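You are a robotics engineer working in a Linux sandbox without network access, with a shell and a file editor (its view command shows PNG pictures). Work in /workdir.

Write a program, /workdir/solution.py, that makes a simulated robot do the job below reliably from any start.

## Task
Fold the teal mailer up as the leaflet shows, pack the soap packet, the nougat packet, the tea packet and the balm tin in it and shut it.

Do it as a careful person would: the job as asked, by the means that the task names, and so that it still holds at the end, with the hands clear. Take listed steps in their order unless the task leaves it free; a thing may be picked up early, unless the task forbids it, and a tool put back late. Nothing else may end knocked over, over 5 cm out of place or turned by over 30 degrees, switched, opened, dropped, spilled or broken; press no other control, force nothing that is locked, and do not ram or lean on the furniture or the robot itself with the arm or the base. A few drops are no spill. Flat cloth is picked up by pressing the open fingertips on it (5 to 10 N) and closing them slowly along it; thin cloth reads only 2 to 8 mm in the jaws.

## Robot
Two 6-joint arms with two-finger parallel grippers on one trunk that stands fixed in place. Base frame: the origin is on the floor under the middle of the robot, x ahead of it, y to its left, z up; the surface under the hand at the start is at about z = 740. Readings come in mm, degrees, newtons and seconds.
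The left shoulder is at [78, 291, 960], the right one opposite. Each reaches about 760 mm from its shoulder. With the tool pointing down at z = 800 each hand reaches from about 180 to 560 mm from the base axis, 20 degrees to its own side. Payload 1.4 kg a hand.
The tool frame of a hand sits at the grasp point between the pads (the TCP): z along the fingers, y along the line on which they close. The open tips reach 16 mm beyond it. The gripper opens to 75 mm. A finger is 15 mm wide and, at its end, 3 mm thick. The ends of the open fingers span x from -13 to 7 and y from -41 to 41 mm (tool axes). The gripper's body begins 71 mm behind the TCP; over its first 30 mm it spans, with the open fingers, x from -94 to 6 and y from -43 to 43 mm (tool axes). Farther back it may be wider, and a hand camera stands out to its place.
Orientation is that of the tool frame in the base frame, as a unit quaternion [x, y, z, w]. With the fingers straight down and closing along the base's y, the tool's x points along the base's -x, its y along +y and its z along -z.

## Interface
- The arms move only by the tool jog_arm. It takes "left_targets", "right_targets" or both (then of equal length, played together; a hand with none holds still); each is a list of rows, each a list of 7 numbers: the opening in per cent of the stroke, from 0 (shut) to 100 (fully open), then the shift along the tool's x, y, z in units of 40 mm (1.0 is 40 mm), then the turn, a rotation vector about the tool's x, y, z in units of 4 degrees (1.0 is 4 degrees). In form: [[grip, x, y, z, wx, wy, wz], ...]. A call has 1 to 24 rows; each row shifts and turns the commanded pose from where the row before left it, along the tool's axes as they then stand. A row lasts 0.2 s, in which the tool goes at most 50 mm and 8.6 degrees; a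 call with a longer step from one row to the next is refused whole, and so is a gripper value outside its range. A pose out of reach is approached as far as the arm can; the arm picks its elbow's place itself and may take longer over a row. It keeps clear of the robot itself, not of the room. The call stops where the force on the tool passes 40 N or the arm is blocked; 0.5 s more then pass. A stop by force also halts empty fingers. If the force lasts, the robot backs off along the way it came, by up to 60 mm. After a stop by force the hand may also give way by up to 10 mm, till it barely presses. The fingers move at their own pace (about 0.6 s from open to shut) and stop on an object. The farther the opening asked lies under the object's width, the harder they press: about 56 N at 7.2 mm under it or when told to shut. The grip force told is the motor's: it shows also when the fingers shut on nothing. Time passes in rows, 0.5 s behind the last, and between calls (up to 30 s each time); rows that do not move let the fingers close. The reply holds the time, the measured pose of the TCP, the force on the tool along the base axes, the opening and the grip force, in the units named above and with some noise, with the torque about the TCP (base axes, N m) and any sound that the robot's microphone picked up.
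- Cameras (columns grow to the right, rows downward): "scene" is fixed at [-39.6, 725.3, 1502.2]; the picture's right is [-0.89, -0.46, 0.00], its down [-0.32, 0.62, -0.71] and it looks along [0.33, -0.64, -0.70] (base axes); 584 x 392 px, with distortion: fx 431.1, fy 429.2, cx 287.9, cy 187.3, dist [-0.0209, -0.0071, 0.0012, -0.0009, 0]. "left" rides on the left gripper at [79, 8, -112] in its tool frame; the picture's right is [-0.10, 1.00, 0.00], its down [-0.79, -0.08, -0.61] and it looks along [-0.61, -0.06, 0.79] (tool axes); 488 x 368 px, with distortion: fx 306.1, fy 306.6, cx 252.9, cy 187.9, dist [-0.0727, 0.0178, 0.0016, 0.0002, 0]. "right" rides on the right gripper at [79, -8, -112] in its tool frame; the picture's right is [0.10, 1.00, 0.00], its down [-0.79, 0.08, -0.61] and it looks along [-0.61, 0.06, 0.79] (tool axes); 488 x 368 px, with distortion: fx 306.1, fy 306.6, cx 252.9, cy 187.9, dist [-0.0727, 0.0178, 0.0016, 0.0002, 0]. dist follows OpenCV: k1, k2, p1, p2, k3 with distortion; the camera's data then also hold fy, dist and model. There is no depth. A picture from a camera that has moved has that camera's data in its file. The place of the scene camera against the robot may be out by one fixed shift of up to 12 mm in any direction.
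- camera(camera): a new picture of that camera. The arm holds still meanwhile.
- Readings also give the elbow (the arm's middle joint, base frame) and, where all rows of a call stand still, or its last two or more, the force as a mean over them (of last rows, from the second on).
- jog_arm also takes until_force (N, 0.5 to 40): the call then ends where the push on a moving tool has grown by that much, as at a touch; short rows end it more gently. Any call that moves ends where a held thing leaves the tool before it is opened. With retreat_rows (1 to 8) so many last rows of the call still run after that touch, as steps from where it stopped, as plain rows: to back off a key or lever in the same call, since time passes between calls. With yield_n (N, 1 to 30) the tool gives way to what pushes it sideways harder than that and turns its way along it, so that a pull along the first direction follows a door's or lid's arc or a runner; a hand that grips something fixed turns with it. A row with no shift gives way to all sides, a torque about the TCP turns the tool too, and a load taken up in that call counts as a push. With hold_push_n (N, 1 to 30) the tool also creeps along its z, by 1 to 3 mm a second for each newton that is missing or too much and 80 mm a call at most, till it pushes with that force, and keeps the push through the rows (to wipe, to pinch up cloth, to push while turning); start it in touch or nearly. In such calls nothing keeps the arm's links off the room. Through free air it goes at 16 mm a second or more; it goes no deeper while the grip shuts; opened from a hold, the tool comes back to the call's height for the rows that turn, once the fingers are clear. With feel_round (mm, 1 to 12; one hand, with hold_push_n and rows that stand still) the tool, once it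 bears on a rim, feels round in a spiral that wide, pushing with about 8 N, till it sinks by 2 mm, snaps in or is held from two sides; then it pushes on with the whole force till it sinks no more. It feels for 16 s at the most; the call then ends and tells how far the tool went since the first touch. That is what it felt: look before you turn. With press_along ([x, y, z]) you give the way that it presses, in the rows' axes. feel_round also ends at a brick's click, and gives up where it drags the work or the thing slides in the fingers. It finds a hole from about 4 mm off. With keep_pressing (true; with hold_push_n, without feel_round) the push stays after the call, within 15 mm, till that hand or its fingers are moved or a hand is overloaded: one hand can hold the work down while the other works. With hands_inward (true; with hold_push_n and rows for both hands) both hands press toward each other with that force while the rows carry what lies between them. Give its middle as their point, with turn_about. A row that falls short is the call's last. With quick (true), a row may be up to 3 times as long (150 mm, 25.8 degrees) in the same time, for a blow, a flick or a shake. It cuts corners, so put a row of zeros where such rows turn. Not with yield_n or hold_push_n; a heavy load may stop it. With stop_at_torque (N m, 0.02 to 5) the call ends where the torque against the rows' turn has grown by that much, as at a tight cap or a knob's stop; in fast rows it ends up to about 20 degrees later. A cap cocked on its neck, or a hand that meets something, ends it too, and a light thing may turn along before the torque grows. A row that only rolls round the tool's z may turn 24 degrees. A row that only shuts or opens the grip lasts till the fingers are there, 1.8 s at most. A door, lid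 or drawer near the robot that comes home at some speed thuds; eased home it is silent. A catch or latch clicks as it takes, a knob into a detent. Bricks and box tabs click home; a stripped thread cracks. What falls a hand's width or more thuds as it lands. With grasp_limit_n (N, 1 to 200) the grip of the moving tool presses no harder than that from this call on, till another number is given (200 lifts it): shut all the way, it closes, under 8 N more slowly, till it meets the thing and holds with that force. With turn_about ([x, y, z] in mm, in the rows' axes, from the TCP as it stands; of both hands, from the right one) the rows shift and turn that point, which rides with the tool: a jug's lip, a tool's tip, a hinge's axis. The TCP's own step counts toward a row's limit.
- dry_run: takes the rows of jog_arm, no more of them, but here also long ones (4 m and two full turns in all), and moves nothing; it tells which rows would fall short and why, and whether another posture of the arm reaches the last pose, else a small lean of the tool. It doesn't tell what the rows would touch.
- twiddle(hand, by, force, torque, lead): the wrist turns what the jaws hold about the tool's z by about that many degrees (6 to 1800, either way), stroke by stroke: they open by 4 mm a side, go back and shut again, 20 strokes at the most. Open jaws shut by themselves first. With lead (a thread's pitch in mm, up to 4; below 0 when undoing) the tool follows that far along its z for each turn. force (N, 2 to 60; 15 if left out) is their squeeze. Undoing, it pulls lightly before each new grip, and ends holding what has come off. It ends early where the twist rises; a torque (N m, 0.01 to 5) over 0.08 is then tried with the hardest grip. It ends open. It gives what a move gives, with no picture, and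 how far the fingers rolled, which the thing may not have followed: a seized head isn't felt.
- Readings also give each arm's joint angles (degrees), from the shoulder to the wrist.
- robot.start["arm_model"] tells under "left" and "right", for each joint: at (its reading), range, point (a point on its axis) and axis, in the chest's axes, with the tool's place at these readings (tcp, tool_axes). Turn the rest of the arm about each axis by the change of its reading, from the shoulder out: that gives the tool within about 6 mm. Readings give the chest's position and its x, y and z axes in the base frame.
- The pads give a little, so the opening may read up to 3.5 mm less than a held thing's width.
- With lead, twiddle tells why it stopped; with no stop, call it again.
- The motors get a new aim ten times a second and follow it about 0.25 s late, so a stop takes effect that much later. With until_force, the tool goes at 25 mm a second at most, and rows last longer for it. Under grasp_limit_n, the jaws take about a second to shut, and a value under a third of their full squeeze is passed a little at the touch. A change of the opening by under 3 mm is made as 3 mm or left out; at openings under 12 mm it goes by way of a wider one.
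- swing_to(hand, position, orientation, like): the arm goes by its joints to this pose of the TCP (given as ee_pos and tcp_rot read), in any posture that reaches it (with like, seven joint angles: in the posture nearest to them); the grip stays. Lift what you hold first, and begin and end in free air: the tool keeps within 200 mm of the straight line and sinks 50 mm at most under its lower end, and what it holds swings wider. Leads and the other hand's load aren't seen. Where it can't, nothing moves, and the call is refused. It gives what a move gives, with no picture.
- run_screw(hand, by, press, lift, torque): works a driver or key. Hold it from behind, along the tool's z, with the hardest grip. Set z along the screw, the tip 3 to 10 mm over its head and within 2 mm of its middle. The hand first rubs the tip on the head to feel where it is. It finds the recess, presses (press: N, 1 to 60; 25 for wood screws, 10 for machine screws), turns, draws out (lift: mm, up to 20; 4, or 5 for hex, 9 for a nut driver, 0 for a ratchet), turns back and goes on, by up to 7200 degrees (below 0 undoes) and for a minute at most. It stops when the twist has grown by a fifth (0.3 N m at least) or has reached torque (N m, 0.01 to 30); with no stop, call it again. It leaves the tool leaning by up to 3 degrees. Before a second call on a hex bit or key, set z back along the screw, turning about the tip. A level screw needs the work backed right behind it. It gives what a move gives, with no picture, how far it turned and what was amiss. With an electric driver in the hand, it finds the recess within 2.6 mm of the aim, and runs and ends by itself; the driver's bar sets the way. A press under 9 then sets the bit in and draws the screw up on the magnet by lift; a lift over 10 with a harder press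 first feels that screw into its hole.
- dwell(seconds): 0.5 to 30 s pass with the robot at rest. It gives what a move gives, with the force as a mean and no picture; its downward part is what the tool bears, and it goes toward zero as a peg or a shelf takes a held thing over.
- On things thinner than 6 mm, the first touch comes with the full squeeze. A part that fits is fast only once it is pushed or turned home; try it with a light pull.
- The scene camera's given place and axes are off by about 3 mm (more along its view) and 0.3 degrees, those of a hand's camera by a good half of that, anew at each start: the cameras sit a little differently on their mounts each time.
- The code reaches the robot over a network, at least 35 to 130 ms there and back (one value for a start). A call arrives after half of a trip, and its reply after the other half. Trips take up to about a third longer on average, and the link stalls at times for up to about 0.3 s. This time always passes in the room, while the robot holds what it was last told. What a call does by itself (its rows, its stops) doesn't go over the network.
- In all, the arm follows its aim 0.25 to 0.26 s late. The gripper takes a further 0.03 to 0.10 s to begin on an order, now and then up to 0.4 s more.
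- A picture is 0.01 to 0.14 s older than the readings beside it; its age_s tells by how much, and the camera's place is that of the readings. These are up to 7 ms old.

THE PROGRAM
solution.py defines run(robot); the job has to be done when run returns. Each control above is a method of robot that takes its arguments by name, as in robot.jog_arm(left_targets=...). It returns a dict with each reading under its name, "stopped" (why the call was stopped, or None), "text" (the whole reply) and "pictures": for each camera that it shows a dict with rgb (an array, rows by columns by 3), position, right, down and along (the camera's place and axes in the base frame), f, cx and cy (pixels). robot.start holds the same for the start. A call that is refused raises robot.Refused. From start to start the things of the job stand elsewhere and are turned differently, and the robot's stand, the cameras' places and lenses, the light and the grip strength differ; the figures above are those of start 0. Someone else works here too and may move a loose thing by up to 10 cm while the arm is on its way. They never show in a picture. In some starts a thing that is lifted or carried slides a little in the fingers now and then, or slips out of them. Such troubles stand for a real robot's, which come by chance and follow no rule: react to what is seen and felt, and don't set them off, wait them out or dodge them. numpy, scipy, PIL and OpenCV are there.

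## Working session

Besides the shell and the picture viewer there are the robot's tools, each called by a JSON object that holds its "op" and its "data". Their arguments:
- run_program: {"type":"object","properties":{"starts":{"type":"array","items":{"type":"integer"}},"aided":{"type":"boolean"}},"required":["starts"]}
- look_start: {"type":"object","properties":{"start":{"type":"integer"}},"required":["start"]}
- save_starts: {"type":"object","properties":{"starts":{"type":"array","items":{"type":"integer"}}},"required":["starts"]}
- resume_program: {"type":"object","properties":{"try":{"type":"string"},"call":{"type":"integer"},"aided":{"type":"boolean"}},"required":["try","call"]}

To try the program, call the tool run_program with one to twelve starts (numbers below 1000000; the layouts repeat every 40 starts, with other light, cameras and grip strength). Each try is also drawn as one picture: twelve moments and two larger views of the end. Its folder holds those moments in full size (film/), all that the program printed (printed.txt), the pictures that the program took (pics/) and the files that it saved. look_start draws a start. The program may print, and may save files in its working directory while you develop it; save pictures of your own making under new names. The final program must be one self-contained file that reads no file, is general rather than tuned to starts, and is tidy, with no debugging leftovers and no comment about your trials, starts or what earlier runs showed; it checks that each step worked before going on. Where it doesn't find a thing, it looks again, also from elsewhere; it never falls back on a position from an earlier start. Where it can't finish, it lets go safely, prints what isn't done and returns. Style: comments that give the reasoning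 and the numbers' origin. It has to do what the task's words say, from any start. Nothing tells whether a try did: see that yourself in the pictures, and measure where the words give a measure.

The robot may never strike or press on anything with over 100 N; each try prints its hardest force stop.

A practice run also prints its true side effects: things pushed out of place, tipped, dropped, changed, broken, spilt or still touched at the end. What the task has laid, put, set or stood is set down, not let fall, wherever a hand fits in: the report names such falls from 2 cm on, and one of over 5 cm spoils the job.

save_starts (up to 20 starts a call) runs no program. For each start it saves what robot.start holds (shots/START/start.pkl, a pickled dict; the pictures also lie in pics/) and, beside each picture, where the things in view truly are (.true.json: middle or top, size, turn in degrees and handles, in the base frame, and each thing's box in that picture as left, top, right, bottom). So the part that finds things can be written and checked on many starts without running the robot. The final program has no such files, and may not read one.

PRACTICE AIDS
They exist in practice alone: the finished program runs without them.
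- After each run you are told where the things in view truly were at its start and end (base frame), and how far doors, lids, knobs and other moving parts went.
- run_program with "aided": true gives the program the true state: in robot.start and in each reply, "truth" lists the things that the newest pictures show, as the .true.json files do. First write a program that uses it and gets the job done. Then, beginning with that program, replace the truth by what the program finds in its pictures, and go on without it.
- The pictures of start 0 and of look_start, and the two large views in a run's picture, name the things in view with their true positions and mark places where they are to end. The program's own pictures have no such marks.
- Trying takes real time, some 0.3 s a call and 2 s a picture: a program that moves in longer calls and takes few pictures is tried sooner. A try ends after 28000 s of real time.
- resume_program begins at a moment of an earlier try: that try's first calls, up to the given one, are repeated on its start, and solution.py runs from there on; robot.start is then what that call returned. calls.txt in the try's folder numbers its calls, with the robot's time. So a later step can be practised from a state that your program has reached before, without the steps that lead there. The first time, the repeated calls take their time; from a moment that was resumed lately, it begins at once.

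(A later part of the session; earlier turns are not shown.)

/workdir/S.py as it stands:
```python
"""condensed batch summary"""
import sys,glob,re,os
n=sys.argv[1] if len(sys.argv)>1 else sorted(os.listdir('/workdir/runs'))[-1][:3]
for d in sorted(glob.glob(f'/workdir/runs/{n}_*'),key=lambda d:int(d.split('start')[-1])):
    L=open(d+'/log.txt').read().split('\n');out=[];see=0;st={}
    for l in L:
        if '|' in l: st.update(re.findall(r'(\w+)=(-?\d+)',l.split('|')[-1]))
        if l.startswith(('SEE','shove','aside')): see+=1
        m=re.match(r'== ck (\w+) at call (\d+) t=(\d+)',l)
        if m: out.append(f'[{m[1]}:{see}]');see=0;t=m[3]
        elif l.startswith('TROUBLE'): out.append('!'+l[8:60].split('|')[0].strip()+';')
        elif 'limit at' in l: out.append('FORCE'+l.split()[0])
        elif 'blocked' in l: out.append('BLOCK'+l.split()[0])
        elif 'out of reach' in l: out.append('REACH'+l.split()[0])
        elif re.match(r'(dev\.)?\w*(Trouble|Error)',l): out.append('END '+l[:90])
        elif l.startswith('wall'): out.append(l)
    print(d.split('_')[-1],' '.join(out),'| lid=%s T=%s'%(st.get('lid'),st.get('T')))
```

```bash
cd /workdir; python S.py 097 | cut -c1-520
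```

```text
start0 [1:0] [2:3] [3:7] [4:0] [5:4] [6:1] [7:3] [8:2] [9:2] [10:2] !an arm was stopped on its way; [11:5] [12:2] [13:2] wall 2172 | lid=90 T=90
start2 [1:0] !a thing slipped from the jaws; [2:4] [3:3] [4:0] [5:3] [6:1] [7:3] [8:2] [9:2] [10:2] [11:4] [12:3] [13:2] wall 2003 | lid=91 T=88
start3 [1:0] !the jaws missed the soap packet; !the soap packet is out of reach; !the soap packet is out of reach; !the soap packet is out of reach; !the soap packet is out of reach; END dev.Trouble: the soap packet is still in the way wall 246 | lid=None T=None
start4 [1:0] [2:4] !the left arm can't reach where it has to go; [3:3] [4:0] [5:4] [6:1] [7:3] [8:2] [9:2] END dev.Trouble: the side walls won't lock wall 1845 | lid=0 T=11
start6 [1:0] !the right arm can't reach where it has to go; !the right arm can't reach where it has to go; [2:6] [3:3] [4:0] [5:4] [6:1] [7:3] [8:2] [9:2] [10:2] [11:4] [12:3] [13:3] wall 2064 | lid=89 T=91
start8 [1:0] [2:4] [3:1] [4:0] [5:3] [6:1] [7:3] [8:2] [9:2] [10:2] [11:4] [12:3] [13:2] wall 2002 | lid=89 T=91
start9 [1:0] [2:4] [3:2] [4:0] [5:3] [6:1] [7:3] [8:2] [9:2] [10:2] !the jaws missed the balm tin; [11:5] [12:2] [13:3] wall 2030 | lid=89 T=91
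start10 [1:0] REACH#116 REACH#119 REACH#122 !an arm was stopped on its way; REACH#133 REACH#135 REACH#138 !an arm was stopped on its way; REACH#148 REACH#151 REACH#154 !an arm was stopped on its way; REACH#165 REACH#167 REACH#169 !an arm was stopped on its way; REACH#179 REACH#182 REACH#185 !an arm was stopped on its way; END dev.Trouble: the soap packet is still in the way wall 255 | lid=None T=None
start11 [1:0] !the jaws missed the tea packet; [2:5] [3:1] [4:0] [5:4] [6:1] [7:3] [8:2] [9:2] [10:2] [11:4] [12:3] [13:3] wall 2160 | lid=90 T=89
start12 [1:0] [2:2] [3:3] [4:0] [5:3] [6:1] [7:3] [8:2] [9:2] [10:2] [11:4] [12:2] [13:2] wall 1918 | lid=91 T=88
start13 [1:0] !an arm was stopped on its way; [2:5] [3:1] [4:0] [5:3] [6:1] [7:3] [8:2] [9:2] [10:2] [11:4] [12:2] [13:2] wall 2062 | lid=89 T=90
start14 [1:0] !the soap packet has gone; [2:4] [3:4] [4:0] [5:3] [6:1] [7:3] [8:2] [9:2] [10:2] !an arm was stopped on its way; [11:5] REACH#855 [12:3] [13:2] wall 2155 | lid=91 T=88
```

```bash
cd /workdir; wc -l src/*.py dev.py; cat src/i_things.py
```

```text
   120 src/a_geom.py
   328 src/b_arm.py
   112 src/c_view.py
   133 src/d_blank.py
    91 src/e_model.py
   130 src/ea_table.py
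   182 src/f_fold.py
   233 src/g_walls.py
   119 src/h_lid.py
   274 src/i_things.py
   165 src/ia_shove.py
   221 src/j_job.py
   138 dev.py
  2246 total
# ------------------------------------------------------- handling the things

# Poses from which each hand sees the middle of the table and its own side.
SURVEY = [(340, 300, 1040, -120, 12), (400, 300, 1000, -40, 25), (340, 420, 1040, 80, 12), (340, 300, 1000, 120, 12)]
# Where each thing goes (box frame, long side along x): x, y when lowered, y when let go, the thing's
# tilt, and the hand's heading and pitch. Either tilt or pitch keeps the wrist's motor, which sticks
# out by 90 mm, off the standing lid. The front row leaves 17 mm for the tuck.
SLOTS = {"nougat packet": (36, 27, 35, 28, 0, 18), "soap packet": (-36, 22, 30, 0, 90, 46),
         "balm tin": (-40, -17, -15, 0, 90, 28), "tea packet": (36, -12, -10, 0, 90, 28)}
ASIDE = 440.0       # the hands sweep the table to 370 mm on either side of the mailer
SQUEEZE = 7.0       # newtons: ten times what the light packets need, and too little to dent them


def grasp_pose(heading, pitch, roll=0.0, opening=0.0):
    """The tool's pose in a thing's frame, with the pads' ends at its middle and no tip on the table."""
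    rot = rz(heading) @ rx(roll) @ hand_down(0, pitch, 0)
    return pose(UP * (13 + opening / 2 * abs(sind(roll))) - rot @ (0, 0, TIP - 7), rot)


class Packer(Closer):
    """Finds the things, clears them off the work place and packs them."""

    def __init__(self, rig):
        super().__init__(rig)
        self.things = things_to_pack()
        self.table = None

    def look_round(self):
        """Pictures of the whole table from above, the middle and both sides."""
        rig, views = self.rig, []
        sides = {h: rig.arms[h].side for h in HANDS}
        for x, y, z, heading, lean in SURVEY:
            rig.travel({h: pose((x, y * s, z), hand_down(heading * s, lean)) for h, s in sides.items()},
                       {h: STROKE for h in HANDS})
            views += [rig.look(h) for h in HANDS]
        self.park(*HANDS)
        return views

    def spot_things(self, views, things):
        for thing in things:
            spot = thing.spot(self.table, views, self.table.about)
            thing.place = None if spot is None else pose(spot)
            note('spot', thing.name, None if spot is None else spot[:2])

    def is_free(self, hand, poses):
        """Whether the hand can take these poses, clear of the leaflet and with its camera ahead of the plate."""
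        return (all(self.table.to_leaflet[cell_of(apply(p, HULL))].min() > 12 for p in poses)
                and all(apply(p, CAMERA)[0] > PLATE_FRONT + 10 for p in poses)
                and self.rig.ease(hand, poses) > 3)

    @staticmethod
    def hand_for(thing):
        return LEFT if thing.place[1, 3] > 0 else RIGHT

    def refind(self, thing, hand):
        """Update a thing's pose from the hand's present view of where it was last seen."""
        view = self.rig.look(hand)
        ALL.append((thing.name, view))
        near = np.linalg.norm(GROUND - thing.place[:3, 3], axis=-1) < 150
        spot = thing.spot(self.table, [view], near & self.table.about)
        place = None if spot is None else thing.fit(self.table, [view], spot)
        if place is not None:
            thing.place = place
        note('  see', thing.name, *miss(self, thing, place))
        return place is not None

    def sight(self, thing):
        """Take a close look at a thing, after a new search of the table if it isn't where it was."""
        rig = self.rig
        for attempt in range(3):
            if attempt or thing.place is None:
                self.spot_things(self.look_round(), [thing])
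            if thing.place is None:
                continue
            hand, target = self.hand_for(thing), thing.place[:3, 3]
            out = bearing(target - rig.arms[hand].points[0])
            poses = (pose(target + UP * 140 - rot @ (0, 0, back), rot) for rot, back in (
                (hand_down(out + aside, lean, out), back) for back in (0, 60, 120)
                for lean in (0, 20, 40, -20, -35) for aside in (0, 60, -60, 100, -100)))
            above = next((p for p in poses if self.is_free(hand, [p])), None)
            if above is not None:
                rig.travel({hand: above}, {hand: STROKE})
                if self.refind(thing, hand):
                    return
        raise Trouble(f"the {thing.name} isn't to be seen")

    def can_grasp(self, hand, place, grasp):
        return self.is_free(hand, [shifted(place @ grasp, UP * up) for up in (75, 40, 0)])

    def pick(self, thing, hand, grasp, width, opening):
        """Look once more from right above, since things may be moved, then grip and lift."""
        rig = self.rig
        for _ in range(3):
            before = thing.place
            rig.travel({hand: shifted(before @ grasp, UP * 75)}, {hand: STROKE})
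            if not self.refind(thing, hand):
                raise Trouble(f"the {thing.name} has gone")
            thing.place = thing.turned_like(before)
            distance, angle = apart(before, thing.place)
            if distance < 15 and angle < 15:
                break
        target = thing.place @ grasp
        rig.move(hand, shifted(target, UP * 26), pace=20, opening=opening)
        rig.settle(hand, shifted(target, UP * 26), most=15)
        rig.move(hand, shifted(rig.aim[hand], UP * -26), pace=8)
        rig.settle(hand, target, most=10)
        rig.play({hand: [rig.aim[hand]] * 8}, {hand: 0}, grasp_limit_n=SQUEEZE)
        held = inv(thing.place) @ rig.where(hand)
        note('  grip', width, rig.gap(hand), rig.reading[hand + '_grasp_force'], (held[:3, 3] - grasp[:3, 3]))
        if not -6 < rig.gap(hand) - width < 14:
            raise Trouble(f"the jaws missed the {thing.name}")
        rig.carrying = True
        self.lift(hand, shifted(rig.aim[hand], UP * 40), width=width)
        # Across the jaws the thing has been drawn to their middle.
        return held @ pose((0, (inv(held) @ (0, 0, 13, 1))[1], 0))

    def lift(self, hand, *waypoints, width, pace=15.0):
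        if not self.rig.move(hand, *waypoints, pace=pace) or self.rig.gap(hand) < width - 6:
            raise Trouble("a thing slipped from the jaws")

    def release(self, hand, opening, up):
        rig = self.rig
        rig.carrying = False
        rig.play({hand: [rig.aim[hand]] * 4}, {hand: min(opening, STROKE)})
        rig.move(hand, shifted(rig.aim[hand], UP * 25), pace=10)
        rig.move(hand, shifted(rig.aim[hand], UP * (up - 25)), pace=25, grasp_limit_n=200)

    def packing_grasp(self, thing, hand, place):
        """The grasp that its slot calls for, and the thing's pose for which it is in reach, if any."""
        heading, pitch = SLOTS[thing.name][4:]
        grasp = grasp_pose(heading or 90 - 90 * self.rig.arms[hand].side, pitch)
        out = bearing(place[:3, 3] - self.rig.arms[hand].points[0])
        places = [place @ pose(rot=rz(a)) for a in range(0, 360, 20 if thing.round else 180)]
        places.sort(key=lambda p: abs(wrap(yaw_of(p @ grasp) + 180 - out)))
        return grasp, next((p for p in places if self.can_grasp(hand, p, grasp)), None)

    def depot(self, thing, hand):
        """A free place beside the work, where the thing lies ready for its packing grasp."""
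        side, (heading, pitch) = self.rig.arms[hand].side, SLOTS[thing.name][4:]
        others = [t.place[:3, 3] for t in self.things if t is not thing and t.place is not None]
        spots = np.array([(x, y * side, TABLE) for x in range(240, 600, 15) for y in range(380, 560, 15)])
        spots = spots[self.table.to_edge[cell_of(spots)] > 55]
        spots = [s for s in spots if all(np.linalg.norm(s - o) > 105 for o in others)]
        for spot in sorted(spots, key=lambda s: abs(s[0] - 380) + 4 * abs(abs(s[1]) - 470) + 400 * (abs(s[1]) < ASIDE)):
            out = bearing(spot - self.rig.arms[hand].points[0])
            place = pose(spot, rz(out - heading))
            if all(self.can_grasp(hand, place, grasp_pose(heading + off, pitch)) for off in (-20, 20)):
                return place
        raise Trouble(f"there is no room for the {thing.name}")

    def set_aside(self, thing):
        rig, hand = self.rig, self.hand_for(thing)
        depot = self.depot(thing, hand)
        others = [t for t in self.things if t is not thing and t.place is not None]
        if thing.round:
            thing.place = pose(thing.place[:3, 3])
        # Out at the rim of the reach the hand has to lean, or to come in askew and let the jaws turn the thing.
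        headings = range(0, 360, 30) if thing.round else range(0, 360, 90 if thing.size[0] < 62 else 180)
        options = product(headings, (0,) if thing.round else (0, 15, -15, 30, -30, 42, -42), (15, 30, 42, 0, -20, 50),
                          (0, 10, -10, 20, -20))
        for heading, skew, pitch, roll in sorted(options, key=lambda o: (
                12 * (o[0] % 180 == 90 and not thing.round) + abs(o[1]) + 0.3 * abs(o[2] - 15) + 2 * abs(o[3]))):
            width = thing.size[0 if heading % 180 else 1]
            opening = min(STROKE, width / cosd(skew) + 30)
            grasp = grasp_pose(heading + skew, pitch, roll, opening)
            tips = apply(thing.place @ grasp, [(0, s * (opening / 2 + 5), TIP) for s in (-1, 1)])
            if any(t.distance(tips).min() < 8 for t in others) or not self.can_grasp(hand, thing.place, grasp):
                continue
            goals = [depot @ pose(rot=rz(a)) for a in range(0, 360, 30 if thing.round else 180)]
            goals = [g @ pose(rot=rz(-skew)) for g in goals]
            goals.sort(key=lambda g: abs(wrap(yaw_of(g @ grasp) - yaw_of(thing.place @ grasp))))
            goal = next((g for g in goals if self.can_grasp(hand, g, grasp)), None)
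            if goal is not None:
                break
        else:
            raise Trouble(f"the {thing.name} is out of reach")
        note('aside', thing.name, heading, skew, pitch, roll, 'to', depot[:2, 3])
        held = self.pick(thing, hand, grasp, width, opening)
        rig.travel({hand: shifted(goal @ held, UP * 40)})
        thing.place = depot
        self.lift(hand, shifted(goal @ held, UP * 12), goal @ held, width=width, pace=8)
        rig.settle(hand, goal @ held, most=10)
        self.release(hand, width + 25, 75)

    def is_aside(self, thing):
        return (abs(thing.place[1, 3]) > ASIDE - 15
                and self.packing_grasp(thing, self.hand_for(thing), thing.place)[1] is not None)

    def clear_table(self):
        views = self.look_round()
        self.table = Table(views, apply(self.box, (0, 55, 0)))
        keep('survey', dict(V=[slim(v) for v in views], B=self.box))
        self.spot_things(views, self.things)
        for thing in sorted(self.things, key=lambda t: 0 if t.place is None else -abs(t.place[1, 3])):
            def cleared():
                self.sight(thing)
                return self.is_aside(thing)

            self.persist(f"the {thing.name} is still in the way", lambda: self.set_aside(thing), cleared)
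            self.park(self.hand_for(thing))

    def persist(self, complaint, step, done, look=lambda: None, tries=5):
        """Repeat a step until a check shows that it has worked."""
        for _ in range(tries):
            try:
                if done():
                    return
                step()
            except Trouble as trouble:
                note('TROUBLE', trouble)
                self.withdraw()
            look()
        if not done():
            raise Trouble(complaint)

    def withdraw(self):
        """Let go and get both hands up and out of the way."""
        rig = self.rig
        rig.carrying = False
        for hand in HANDS:
            if rig.reading[hand + "_grasp_force"] > 2:
                rig.play({hand: [rig.aim[hand]] * 4}, {hand: min(rig.gap(hand) + 20, STROKE)}, grasp_limit_n=200)
            for by in (UP * 90, rig.aim[hand][:3, 2] * -90, (40, 0, 80)):
                with suppress(Trouble):
                    if rig.aim[hand][2, 3] > 900 or rig.move(hand, shifted(rig.aim[hand], by), pace=20):
                        break
        for hand in HANDS * 2:
            with suppress(Trouble):
                self.park(hand)

    def pack(self, thing):
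        rig = self.rig
        self.sight(thing)
        hand = self.hand_for(thing)
        grasp, place = self.packing_grasp(thing, hand, thing.place)
        if place is None:
            return self.set_aside(thing)
        thing.place = place
        x, lowered, last, tilt, heading, _ = SLOTS[thing.name]
        width = thing.size[0 if heading else 1]
        self.stow(other(hand))
        held = self.pick(thing, hand, grasp, width, min(STROKE, width + 30))

        def over(y, z, aside=0):
            return self.box @ pose((x - aside * rig.arms[hand].side, y, CARD + z + width / 2 * sind(tilt)), rx(tilt)) @ held

        # It stays low, where a slip does no harm, until it has to rise over the wall; up there
        # the hand keeps to the front, away from the lid.
        beside, front = 165 + x * rig.arms[hand].side, lowered - 22
        rig.travel({hand: over(front - 15, 40, beside + 15)})
        thing.place = self.box @ pose((x, last, 0))
        self.lift(hand, over(front, 80, beside), over(front, 80), over(lowered, 66), over(lowered, 45), width=width, pace=20)
        rig.settle(hand, over(lowered, 45), most=12)
        self.lift(hand, shifted(rig.aim[hand], UP * -43), width=width, pace=8)
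        rig.move(hand, shifted(rig.aim[hand], self.way(hand, (0, last - lowered, 0))), pace=4)
        rig.settle(hand, over(last, 0), most=8)
        note('  laid', (rig.where(hand)[:3, 3] - over(last, 0)[:3, 3]).round(1), rig.gap(hand))
        rig.carrying = False
        rig.play({hand: [rig.aim[hand]] * 4}, {hand: width + 7})
        rig.move(hand, shifted(rig.aim[hand], UP * 30), pace=8)
        rig.move(hand, over(lowered, 66), over(front - 10, 95), over(front - 30, 120, beside), pace=25, grasp_limit_n=200)

    def look_inside(self):
        """Which things lie in the tray."""
        rig = self.rig
        self.stow(RIGHT)
        rig.travel({LEFT: gaze(apply(self.box, (-50, -50, 200)), apply(self.box, (0, 0, 25)))}, {LEFT: STROKE})
        view = rig.look(LEFT)
        ALL.append(('inside', view))
        floor = np.array([(x, y, 25) for x in (-88, 88) for y in (-52, 52)])
        inside = view.cover([apply(self.box, floor)]) & view.clear > 0
        counts = {t.name: int((t.colour(self.table, view) & inside).sum()) for t in self.things}
        note('inside', counts)
        return {name for name, count in counts.items() if count > 150}
```

```bash
cd /workdir; cat src/b_arm.py src/j_job.py
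```

```text
# -------------------------------------------------------------------- arms

JOINTS = [0, 1, 3, 4, 5, 6]     # the third of the seven listed joints is a fixed dummy
TIP = 16.0                      # the fingertips reach this far beyond the TCP
STROKE = 75.0
# Degrees by which each joint yields per N m of gravity load without its motor
# noticing, and rough link masses (kg) for that load; both fitted to camera measurements.
SAG = np.array([0.0, 0.06, 0.12, 0.7, 0.5, 0.0])
MASSES = (1.2, 1.0, 0.45, 0.4, 0.9)
# The motors hold their aim like springs (N m per radian, from force against lag).
STIFFNESS = np.array([80.0, 80.0, 80.0, 11.0, 10.0, 10.0])
FLEX = 0.6                      # mm a newton by which links and gears give unseen by the motors
# Corners of the gripper's body and the hand camera (tool frame). They must keep out of the
# plate that carries the arms, which with the robot's own margin reaches to x = 188.
HULL = np.array([(x, y, z) for x in (-94, 6) for y in (-43, 43) for z in (-71, -101)] + [(95, 0, -112)]
                + [(-44 + x, y, -170) for x, y in ((34, 0), (-34, 0), (0, 34), (0, -34))], float)
PLATE_FRONT, PLATE_BOTTOM, PLATE_TOP = 188.0, 790.0, 905.0


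class Arm:
    """Kinematics of one arm, with the joint offsets that separate its readings from the truth."""

    def __init__(self, start, hand):
        model = start["arm_model"][hand]
        chest = np.array(start["chest position"], float)
        self.hand = hand
        self.side = 1 if hand == LEFT else -1
        self.rest = np.array(model["at"], float)[JOINTS]
        self.low, self.high = np.array(model["range"], float)[JOINTS].T
        self.points = np.array(model["point"], float)[JOINTS] + chest
        self.axes = np.array([unit(a) for a in np.array(model["axis"])[JOINTS]])
        tool = Rotation.from_matrix(np.array(model["tool_axes"]).T).as_matrix()
        self.tool = pose(np.array(model["tcp"]) + chest, tool)
        self.offsets = np.zeros(6)
        self.mount = np.eye(4)      # error of the camera's seat on the hand

    def chain(self, q):
        """Tool pose, and a point and the axis of each joint, at joint angles q."""
        rot, shift = np.eye(3), np.zeros(3)
        points, axes = np.empty((6, 3)), np.empty((6, 3))
        for i in range(6):
            points[i], axes[i] = rot @ self.points[i] + shift, rot @ self.axes[i]
            rot = rot @ turn(self.axes[i], q[i] - self.rest[i])
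            shift = points[i] - rot @ self.points[i]
        return pose(shift, rot) @ self.tool, points, axes

    def forward(self, q):
        return self.chain(q)[0]

    def solve(self, target, q):
        """Joint angles nearest to q for a tool pose, and the miss in mm (1 degree counts 3.5 mm)."""
        q = np.array(q, float)
        for _ in range(40):
            tool, points, axes = self.chain(q)
            spin = np.radians(rotvec(target[:3, :3] @ tool[:3, :3].T))
            miss = np.r_[target[:3, 3] - tool[:3, 3], 200 * spin]
            if np.linalg.norm(miss) < 0.05:
                break
            jac = np.vstack([np.cross(axes, tool[:3, 3] - points).T, 200 * axes.T])
            step = np.degrees(np.linalg.solve(jac.T @ jac + 25 * np.eye(6), jac.T @ miss))
            q = np.clip(q + step * min(1, 20 / np.abs(step).max()), self.low, self.high)
        return q, np.linalg.norm(miss)

    def sag(self, q):
        tool, points, axes = self.chain(q)
        centres = [(points[1] + points[2]) / 2, (points[2] + points[3]) / 2, points[3], points[4],
                   apply(tool, (-40, 0, -110))]
        torque = np.zeros(6)
        for centre, mass, carried_by in zip(centres, MASSES, (2, 3, 3, 4, 6)):
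            moment = np.cross(centre - points[:carried_by], (0, 0, -9.81e-3 * mass))
            torque[:carried_by] += (moment * axes[:carried_by]).sum(1)
        return SAG * torque

    def error(self, q):
        """The rigid motion that takes the pose read at q to the true one."""
        return self.forward(q + self.offsets + self.sag(q)) @ inv(self.forward(q))

    def give(self, q, push):
        """Degrees by which the joints lag their aim while the tool exerts `push`: a force in the
        base frame, at the fingertips or at the place along the jaws' line that a fourth number gives."""
        tool, points, axes = self.chain(q)
        at = apply(tool, (0, push[3] if len(push) > 3 else 0, TIP))
        torque = np.cross(axes, at - points) @ push[:3] / 1000
        return np.degrees(torque / STIFFNESS)

    def yielding(self, q, way, jaw=0.0):
        """By how much (mm, base frame) the fingertip lags its aim for each newton that it pushes this way."""
        tip = (0, jaw, TIP)
        return apply(self.forward(q + self.give(q, (*way, jaw))), tip) - apply(self.forward(q), tip) + FLEX * way

    def command_for(self, target, q, push=None):
        """The pose to ask for so that the tool truly comes to `target` and pushes there with the
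        force `push`; the joint angles asked; the miss."""
        bias = self.offsets + self.sag(q)
        true_q, miss = self.solve(target, q + bias)
        q = true_q - self.offsets - self.sag(true_q - bias)
        if push is not None:
            q = q + self.give(q, push)
        return self.forward(q), q, miss

    def posture(self, target):
        """Joint angles for a true pose, whatever the arm's present ones; None if out of reach."""
        bearing = np.degrees(np.arctan2(target[1, 3] - self.points[0, 1], target[0, 3] - self.points[0, 0]))
        for roll in (0, -80, 80):
            _, q, miss = self.command_for(target, np.array([-bearing, 40, 85, 45, 90, roll]))
            if miss < 0.5:
                return q
        return None

    def margin(self, q):
        """Degrees left to the nearest joint limit. The elbow is straight at 14, not at its limit."""
        return min((q - self.low).min(), (self.high - q).min(), q[2] - 24)


class Rig:
    """The robot's controls in terms of true tool poses."""

    carrying = False
    clicks = 0
    stop = ""       # why the last move was stopped

    def __init__(self, robot):
        self.robot = robot
        self.reading = robot.start
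        self.arms = {h: Arm(robot.start, h) for h in HANDS}
        self.command = {h: self.read_pose(h) for h in HANDS}
        self.opening = {h: self.reading[h + "_opening"] for h in HANDS}
        self.aim = {h: self.where(h) for h in HANDS}

    def read_pose(self, hand):
        rot = Rotation.from_quat(self.reading[hand + "_tcp_rot"]).as_matrix()
        return pose(self.reading[hand + "_ee_pos"], rot)

    def joints(self, hand):
        return np.array(self.reading[hand + "_joint angles"], float)[JOINTS]

    def where(self, hand):
        return self.arms[hand].error(self.joints(hand)) @ self.read_pose(hand)

    def force(self, hand):
        return np.array(self.reading[hand + "_force"], float)

    def gap(self, hand):
        return self.reading[hand + "_opening"]

    @staticmethod
    def steps(first, waypoints, pace=40.0, spin=7.5):
        """One pose a row along straight legs; a row may take 50 mm and 8.6 degrees at the most."""
        rows = []
        for point in waypoints:
            distance, angle = apart(first, point)
            count = max(1, int(np.ceil(max(distance / pace, angle / spin) - 1e-6)))
            rows += [blend(first, point, (i + 1) / count) for i in range(count)]
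            first = point
        return rows

    def trace(self, hand, rows, q=None, pushes=None):
        """Commands and joint angles for true poses, or None where the arm can't follow them."""
        arm = self.arms[hand]
        q = self.joints(hand) if q is None else q
        commands, angles = [], []
        for i, row in enumerate(rows):
            command, q, miss = arm.command_for(row, q, None if pushes is None else pushes[min(i, len(pushes) - 1)])
            x, _, z = apply(command, HULL).T
            if miss > 0.5 or arm.margin(q) < 0.5 or ((x < PLATE_FRONT) & (z > PLATE_BOTTOM) & (z < PLATE_TOP)).any():
                return None
            commands.append(command)
            angles.append(q)
        return commands, angles

    def play(self, paths, openings=None, pushes=None, **options):
        """Run true poses, one a row, for one hand or both. False if the call was stopped."""
        count = max(len(p) for p in paths.values())
        plan = {}
        for hand, path in paths.items():
            path = list(path) + [path[-1]] * (count - len(path))
            traced = self.trace(hand, path, pushes=(pushes or {}).get(hand))
            if traced is None:
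                raise Trouble(f"the {hand} arm can't reach where it has to go")
            gaps = list(np.atleast_1d((openings or {}).get(hand, self.opening[hand])))
            plan[hand] = list(zip(path, traced[0], gaps + [gaps[-1]] * (count - len(gaps))))
        done = 0
        while done < count:
            rows, ends, command = {hand: [] for hand in plan}, [], dict(self.command)
            for i in range(done, count):
                # A change of push moves the command too, which can make a row longer than allowed.
                parts = max(len(self.steps(command[h], [plan[h][i][1]], 49, 8.4)) for h in plan)
                if len(ends) + parts > 24:
                    break
                ends += [i] * parts
                for hand in plan:
                    marks = [blend(command[hand], plan[hand][i][1], k / parts) for k in range(parts + 1)]
                    for a, b in zip(marks, marks[1:]):
                        step = inv(a) @ b
                        rows[hand].append([float(np.clip(100 * plan[hand][i][2] / STROKE, 0, 100)),
                                           *(step[:3, 3] / 40).tolist(), *(rotvec(step[:3, :3]) / 4).tolist()])
                    command[hand] = marks[-1]
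            try:
                self.reading = self.robot.jog_arm(**{h + "_targets": r for h, r in rows.items()}, **options)
            except self.robot.Refused as refusal:
                raise Trouble(f"a move was refused: {refusal}") from None
            self.clicks += sum(line.count("click") for line in self.reading["text"].splitlines() if "heard" in line)
            done = ends[-1] + 1
            for hand in plan:
                self.aim[hand], self.command[hand], self.opening[hand] = plan[hand][done - 1]
            self.stop = why = self.reading["stopped"] or ""
            if why or "out of reach" in self.reading["text"]:
                # A springy flap that touches both fingers and gives way counts as a lost hold.
                row = re.search(r"row (\d+)", why)
                harmless = row and "left the tool" in why and not self.carrying
                # A stop sets the commands of both hands back to poses that aren't told.
                for hand in sorted(HANDS, key=lambda h: h in plan):
                    if hand in plan or not harmless:
                        self.command[hand], self.aim[hand] = self.read_pose(hand), self.where(hand)
                    self.restate(hand)
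                if not harmless:
                    return False
                done = max(ends[min(int(row[1]), len(ends)) - 1], ends[0] + (ends[0] < count - 1))
        return True

    def restate(self, hand):
        command = self.command[hand]
        with suppress(self.robot.Refused):
            self.reading = self.robot.swing_to(hand=hand, position=command[:3, 3].tolist(),
                                               orientation=Rotation.from_matrix(command[:3, :3]).as_quat().tolist(),
                                               like=list(self.reading[hand + "_joint angles"]))

    def move(self, hand, *waypoints, pace=40.0, spin=7.5, opening=None, **options):
        rows = self.steps(self.aim[hand], waypoints, pace, spin)
        return self.play({hand: rows}, None if opening is None else {hand: opening}, **options)

    def ease(self, hand, waypoints, pushes=None):
        """The least joint margin along these poses; -1 if the arm can't take them all."""
        q = self.arms[hand].posture(waypoints[0])
        traced = None if q is None else self.trace(hand, waypoints, q, pushes)
        return -1 if traced is None else min(self.arms[hand].margin(q) for q in traced[1])

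    def route(self, hand, goal):
        """Rows to a pose in free air. The position goes straight, but the turn follows the joints,
        since the shortest turn may lie beyond the wrist's range."""
        arm, start = self.arms[hand], self.aim[hand]
        first, last = self.joints(hand), arm.posture(goal)
        if last is None:
            raise Trouble(f"the {hand} arm can't reach where it has to go")
        count = int(max(np.abs(last - first).max() / 6.5, apart(start, goal)[0] / 36, apart(start, goal)[1] / 6.5)) + 1
        shares = np.arange(1, count + 1) / count
        swung = [arm.error(q) @ arm.forward(q) for q in first + shares[:, None] * (last - first)]
        straight = [pose(blend(start, goal, s)[:3, 3], t[:3, :3]) for s, t in zip(shares, swung)]
        if self.trace(hand, straight) is not None:
            return straight
        return [shifted(t, (0, 0, max(0, s[2, 3] - t[2, 3]))) for s, t in zip(straight, swung)]

    def travel(self, goals, openings=None):
        """Go to poses in free air. A row that falls a little short, close to the robot's body, does no harm."""
        for _ in range(3):
            if self.play({h: self.route(h, goal) for h, goal in goals.items()}, openings):
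                return
            if self.stop:
                break
        raise Trouble("an arm was stopped on its way")

    def settle(self, hand, target, rounds=2, most=25.0):
        """Make up for the lag that friction and load leave between the aim and the hand."""
        for _ in range(rounds):
            lag = apply(target, (0, 0, TIP)) - apply(self.where(hand), (0, 0, TIP))
            lead = self.aim[hand][:3, 3] + lag - target[:3, 3]
            if np.linalg.norm(lag) < 1.2 or np.linalg.norm(lead) > most:
                break
            self.play({hand: [shifted(self.aim[hand], lag)] * 2})

    def drive(self, hand, marks, force, most, jaw=0.0):
        """Go through close (pose, direction) marks against a flap that resists along those directions.
        The arm gives 2 to 11 mm a newton, so each step is led by the force that the last lag showed.
        Gives the last push, and the share of the marks that were reached."""
        arm, tip = self.arms[hand], (0, jaw, TIP)
        for reached, (mark, way) in enumerate(list(marks) + [marks[-1]]):
            for _ in range(5):
                push, target = force * way, shifted(mark, way * force * FLEX)
                if not self.play({hand: self.steps(self.aim[hand], [target], 12)}, pushes={hand: [(*push, jaw)]}):
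                    raise Trouble("a flap is stuck")
                soft = arm.yielding(self.joints(hand), way, jaw)
                lag = apply(target, tip) - apply(self.where(hand), tip)
                if DEBUG: note('d%.1f' % force, *lag.round().astype(int), end=' ')
                force = float(np.clip(force + lag @ soft / (soft @ soft + 2), 0, most))
                if lag @ way < 6:
                    break
            else:
                break
        return push, reached / len(marks)

    def track(self, hand, marks, most=45.0):
        """Go through close (pose, opening) marks under a load whose direction isn't known:
        the lag that is left at each mark is added to the lead of the next aim."""
        lead = np.zeros(3)
        for mark, opening in marks:
            for _ in range(4):
                rows = self.steps(self.aim[hand], [shifted(mark, lead)], 8, 4)
                if not self.play({hand: rows}, {hand: np.linspace(self.opening[hand], opening, len(rows) + 1)[1:]}):
                    raise Trouble("a flap is stuck")
                lag = apply(mark, (0, 0, TIP)) - apply(self.where(hand), (0, 0, TIP))
                if DEBUG: note('t', *lag.round().astype(int), end=' ')
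                lead = lead + 0.9 * lag
                lead *= most / max(most, np.linalg.norm(lead))
                if np.linalg.norm(lag) < 4.5:
                    break
            if DEBUG: note('lead', lead.round())

    def back_off(self, hand, waypoints, push, pace=15.0):
        """Leave a loaded pose, dropping the push over the first rows."""
        rows = self.steps(self.aim[hand], waypoints, pace)
        self.play({hand: rows}, pushes={hand: [push * share for share in (0.75, 0.5, 0.25, 0)]})

    def grip(self, hand, opening, **options):
        return self.play({hand: [self.aim[hand]]}, {hand: opening}, **options)

    def picture(self, camera):
        view = View(self.robot.camera(camera=camera)["pictures"][camera], camera)
        if camera in HANDS:
            view.q, view.tool = self.joints(camera), self.read_pose(camera)
            view.seat = inv(view.tool) @ view.place
            view.place = self.where(camera) @ view.seat @ self.arms[camera].mount
            view.hide(self.where(camera), self.gap(camera))
        return view

    def look(self, hand):
        """A hand's picture once the arm has come to rest, as a picture is older than the readings."""
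        self.reading = self.robot.dwell(seconds=0.5)
        return self.picture(hand)
# ------------------------------------------------------------------ the job

# Hand poses (x, y on the hand's own side, z, heading, lean, direction of the lean) that differ
# enough in every joint to tell the joints' offsets apart, each with the blank in view.
CALIBRATION = [(300, 120, 930, -30, -10, -30), (330, 0, 860, -100, 0, 0), (400, 60, 840, 20, 10, 0),
               (330, 60, 830, -70, 25, -90), (260, 0, 850, -40, 15, 90), (420, -40, 870, -50, 20, -40)]


class Job(Shover):

    fixed = ()      # the creases that can't move any more

    def find_blank(self):
        rig = self.rig
        views = [View(data, name) for name, data in rig.reading["pictures"].items()]
        for _ in range(4):
            if len(views) == 3:
                self.box, share = search_blank(views)
                note('blank', self.box[:2, 3], round(yaw_of(self.box)), round(share, 2))
                if share > 0.5:
                    return
            self.park(*HANDS)
            views = [rig.look(h) for h in HANDS] + [rig.picture("scene")]
        raise Trouble("the flat mailer isn't to be seen")

    def calibrate(self):
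        """Learn where the hands truly are, with the flat blank as the target."""
        rig = self.rig
        for _ in range(3):
            self.find_blank()
            self.stow(*HANDS)
            middle, sightings = apply(self.box, (0, 55, 0)), []
            for hand in HANDS:
                side = rig.arms[hand].side
                for x, y, z, heading, lean, toward in CALIBRATION:
                    wish = np.array([x + np.clip(middle[0] - 388, -20, 50), max(y + 0.7 * middle[1] * side, -70), z])
                    spots = (pose((wish + share * ((340, 200, z) - wish)) * (1, side, 1),
                                  hand_down(heading * side, lean, toward * side)) for share in np.arange(0, 1, 0.15))
                    spot = next((s for s in spots if rig.ease(hand, [s]) > 1), None)
                    if spot is not None:
                        rig.travel({hand: spot}, {hand: STROKE})
                        view = rig.look(hand)
                        fit = fit_camera(view, inv(self.box) @ view.place)
                        if fit:
                            sightings.append((view, *fit))
                self.stow(hand)
            counts = [sum(s[0].name == hand for s in sightings) for hand in HANDS]
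            if min(counts) >= 4:
                self.box, misfit = calibrate(rig, sightings, self.box)
                note('calibrated', counts, round(misfit, 2), self.box[:2, 3], round(yaw_of(self.box), 1))
                if misfit < 1.5:
                    return
            note('again', counts)
        raise Trouble("the hand cameras' pictures of the mailer don't agree")

    def see(self, *doubtful):
        """Measure the mailer's pose and angles, from either side and from either front corner."""
        rig, views = self.rig, []
        middle = apply(self.box, (0, 50 * cosd(min(self.angles["back"], 90)), 20))
        for x, y in ((np.clip(middle[0], 380, 440), 220), (300, 190)):
            try:
                rig.travel({h: gaze((x, y * rig.arms[h].side, 1010), middle) for h in HANDS}, {h: STROKE for h in HANDS})
            except Trouble as trouble:
                note('TROUBLE see', trouble)
                self.withdraw()
            views += [rig.look(h) for h in HANDS]
        before = self.box, dict(self.angles)
        self.box, self.angles, agreement = fit_mailer(views, self.box, self.angles, doubtful, self.fixed)
        seen(self, views, before, doubtful, agreement)

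    def fold(self, name, least, step, tries=4):
        """Repeat a step until a crease is seen to stay folded by so many degrees."""
        def attempt():
            step()
            self.angles[name] = max(self.angles[name], least + 8)

        self.persist(f"the {name} won't stay folded", attempt, lambda: self.angles[name] > least,
                     lambda: self.see(name), tries)

    def prise_up(self, name, step):
        """Repeat a prising until the flap has stayed between the fingers to the end of the roll, or is seen
        to stand high enough for a finger to get under it. A try that slips gives the next a better hold."""
        kept = []

        def attempt():
            kept.append(step())
            self.angles[name] = max(self.angles[name], 22.0 if kept[-1] else 10.0)

        self.persist(f"the {name} flap won't lift off the table", attempt,
                     lambda: any(kept) or self.angles[name] > 21, lambda: self.see(name), tries=6)

    def lid_hand(self):
        """The hand on the side that the lid is on, or that the mailer has to be turned away from."""
        return LEFT if self.box[1, 1] > 0 else RIGHT

    def stand_back_wall(self):
        hand = self.lid_hand()
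        self.prise_up("front", lambda: self.prise_front(other(hand)))
        self.prise_up("tuck", lambda: self.prise_tuck(hand))
        self.fold("back", 72, lambda: self.back_wall(hand))

    def face_robot(self, lift=35.0):
        """Have the mailer stand where every later step is in reach of its hand."""
        goal = flat_pose(np.clip(self.table.far - 125, 438, 445), 0, -90)

        def in_place():
            x, y, _ = self.box[:3, 3] - goal[:3, 3]
            return -10 < x < 16 and abs(y) < 22 and abs(yaw_of(self.box) + 90) < 4.5

        def step():
            self.stow(other(self.lid_hand()))
            self.carry(self.lid_hand(), goal, lift)

        self.persist("the mailer won't stand facing the robot", step, in_place, self.see)

    def stand_front_wall(self):
        for hand in HANDS:
            self.face_robot()
            self.prise_up(hand + " inner", lambda: self.prise_side(hand))
        self.face_robot()
        self.fold("front", 70, lambda: self.front_wall(LEFT))

    def fold_ears(self):
        for hand in HANDS:
            ears = {f"{hand} back ear": 1, f"{hand} front ear": -1}

            def step():
                self.face_robot()
                self.pin(other(hand))
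                self.stand_by(hand, rolled_hand(52, 0, 160), 0)
                for name, end in ears.items():
                    if self.angles[name] < 60:
                        self.angles[name] = 78.0 if self.ear(hand, end) else 15.0
                self.stand_by(hand, rolled_hand(52, 0, 160), 0)
                self.unpin(other(hand))

            self.persist(f"the {hand} ears won't stay folded", step, lambda: min(self.angles[name] for name in ears) >= 60,
                         lambda: self.see(*ears))

    def stand_outer_walls(self):
        for hand in (RIGHT, LEFT):
            def step():
                self.stand_by(hand, rolled_hand(54, 32), 0)
                self.pin(LEFT) if hand == RIGHT else self.pin_upright(RIGHT)
                self.outer_wall(hand)
                self.stand_by(hand, rolled_hand(54, 32), 0)
                self.unpin(LEFT) if hand == RIGHT else self.lift_off(RIGHT)

            self.face_robot()
            self.fold(hand + " outer", 30, step)

    def is_locked(self, hand):
        outer, top, inner = (self.angles[f"{hand} {part}"] for part in ("outer", "top", "inner"))
        return outer > 80 and top + inner > 150

    def lock_side_walls(self):
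        creased = set()

        def step():
            hand = LEFT if self.is_locked(RIGHT) else RIGHT
            holder = other(hand)
            if self.is_locked(holder):
                self.seat(holder)
                self.free_outer(hand)
                self.stand_by(hand, rolled_hand(54, 32), 27)
                self.outer_wall(hand)
            else:
                self.pin_upright(hand)
                self.square(holder)
                self.lift_off(hand)
            if hand not in creased:
                self.crease_top(hand)
                creased.add(hand)
            self.inner_wall(hand)
            self.seat(hand)
            self.lift_off(holder)
            self.lift_off(hand)
            self.angles.update({f"{hand} {part}": 90.0 for part in ("outer", "top", "inner", "front ear", "back ear")},
                               front=90.0, back=90.0)

        self.persist("the side walls won't lock", step, lambda: all(map(self.is_locked, HANDS)),
                     lambda: self.see(*(f"{h} {part}" for h in HANDS for part in ("outer", "top", "inner"))), tries=6)

    def pack_all(self):
        self.fixed = [name for name in HINGES if name.split()[-1] not in ("lid", "tuck", "wing")]
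        self.angles.update(dict.fromkeys(self.fixed, 89.5))
        things = sorted(self.things, key=lambda t: list(SLOTS).index(t.name))
        packed = set()

        def step():
            for thing in things:
                if thing.name not in packed:
                    self.see()
                    self.pack(thing)

        def all_in():
            packed.clear()
            packed.update(self.look_inside())
            return len(packed) == len(things)

        self.persist("not all things are in the mailer", step, all_in, tries=6)

    def fold_wings(self):
        for hand in (RIGHT, LEFT):
            def step():
                self.hold_front(other(hand))
                self.wing(hand)
                self.let_go(other(hand))

            self.face_robot(0)
            self.fold(hand + " wing", 84, step)

    def close_lid(self):
        def bend_tuck():
            self.hold_front(RIGHT)
            self.tuck(LEFT)
            self.let_go(RIGHT)

        self.face_robot(0)
        self.fold("tuck", 50, bend_tuck)
        self.fold("lid", 83, lambda: self.shut(LEFT))
```

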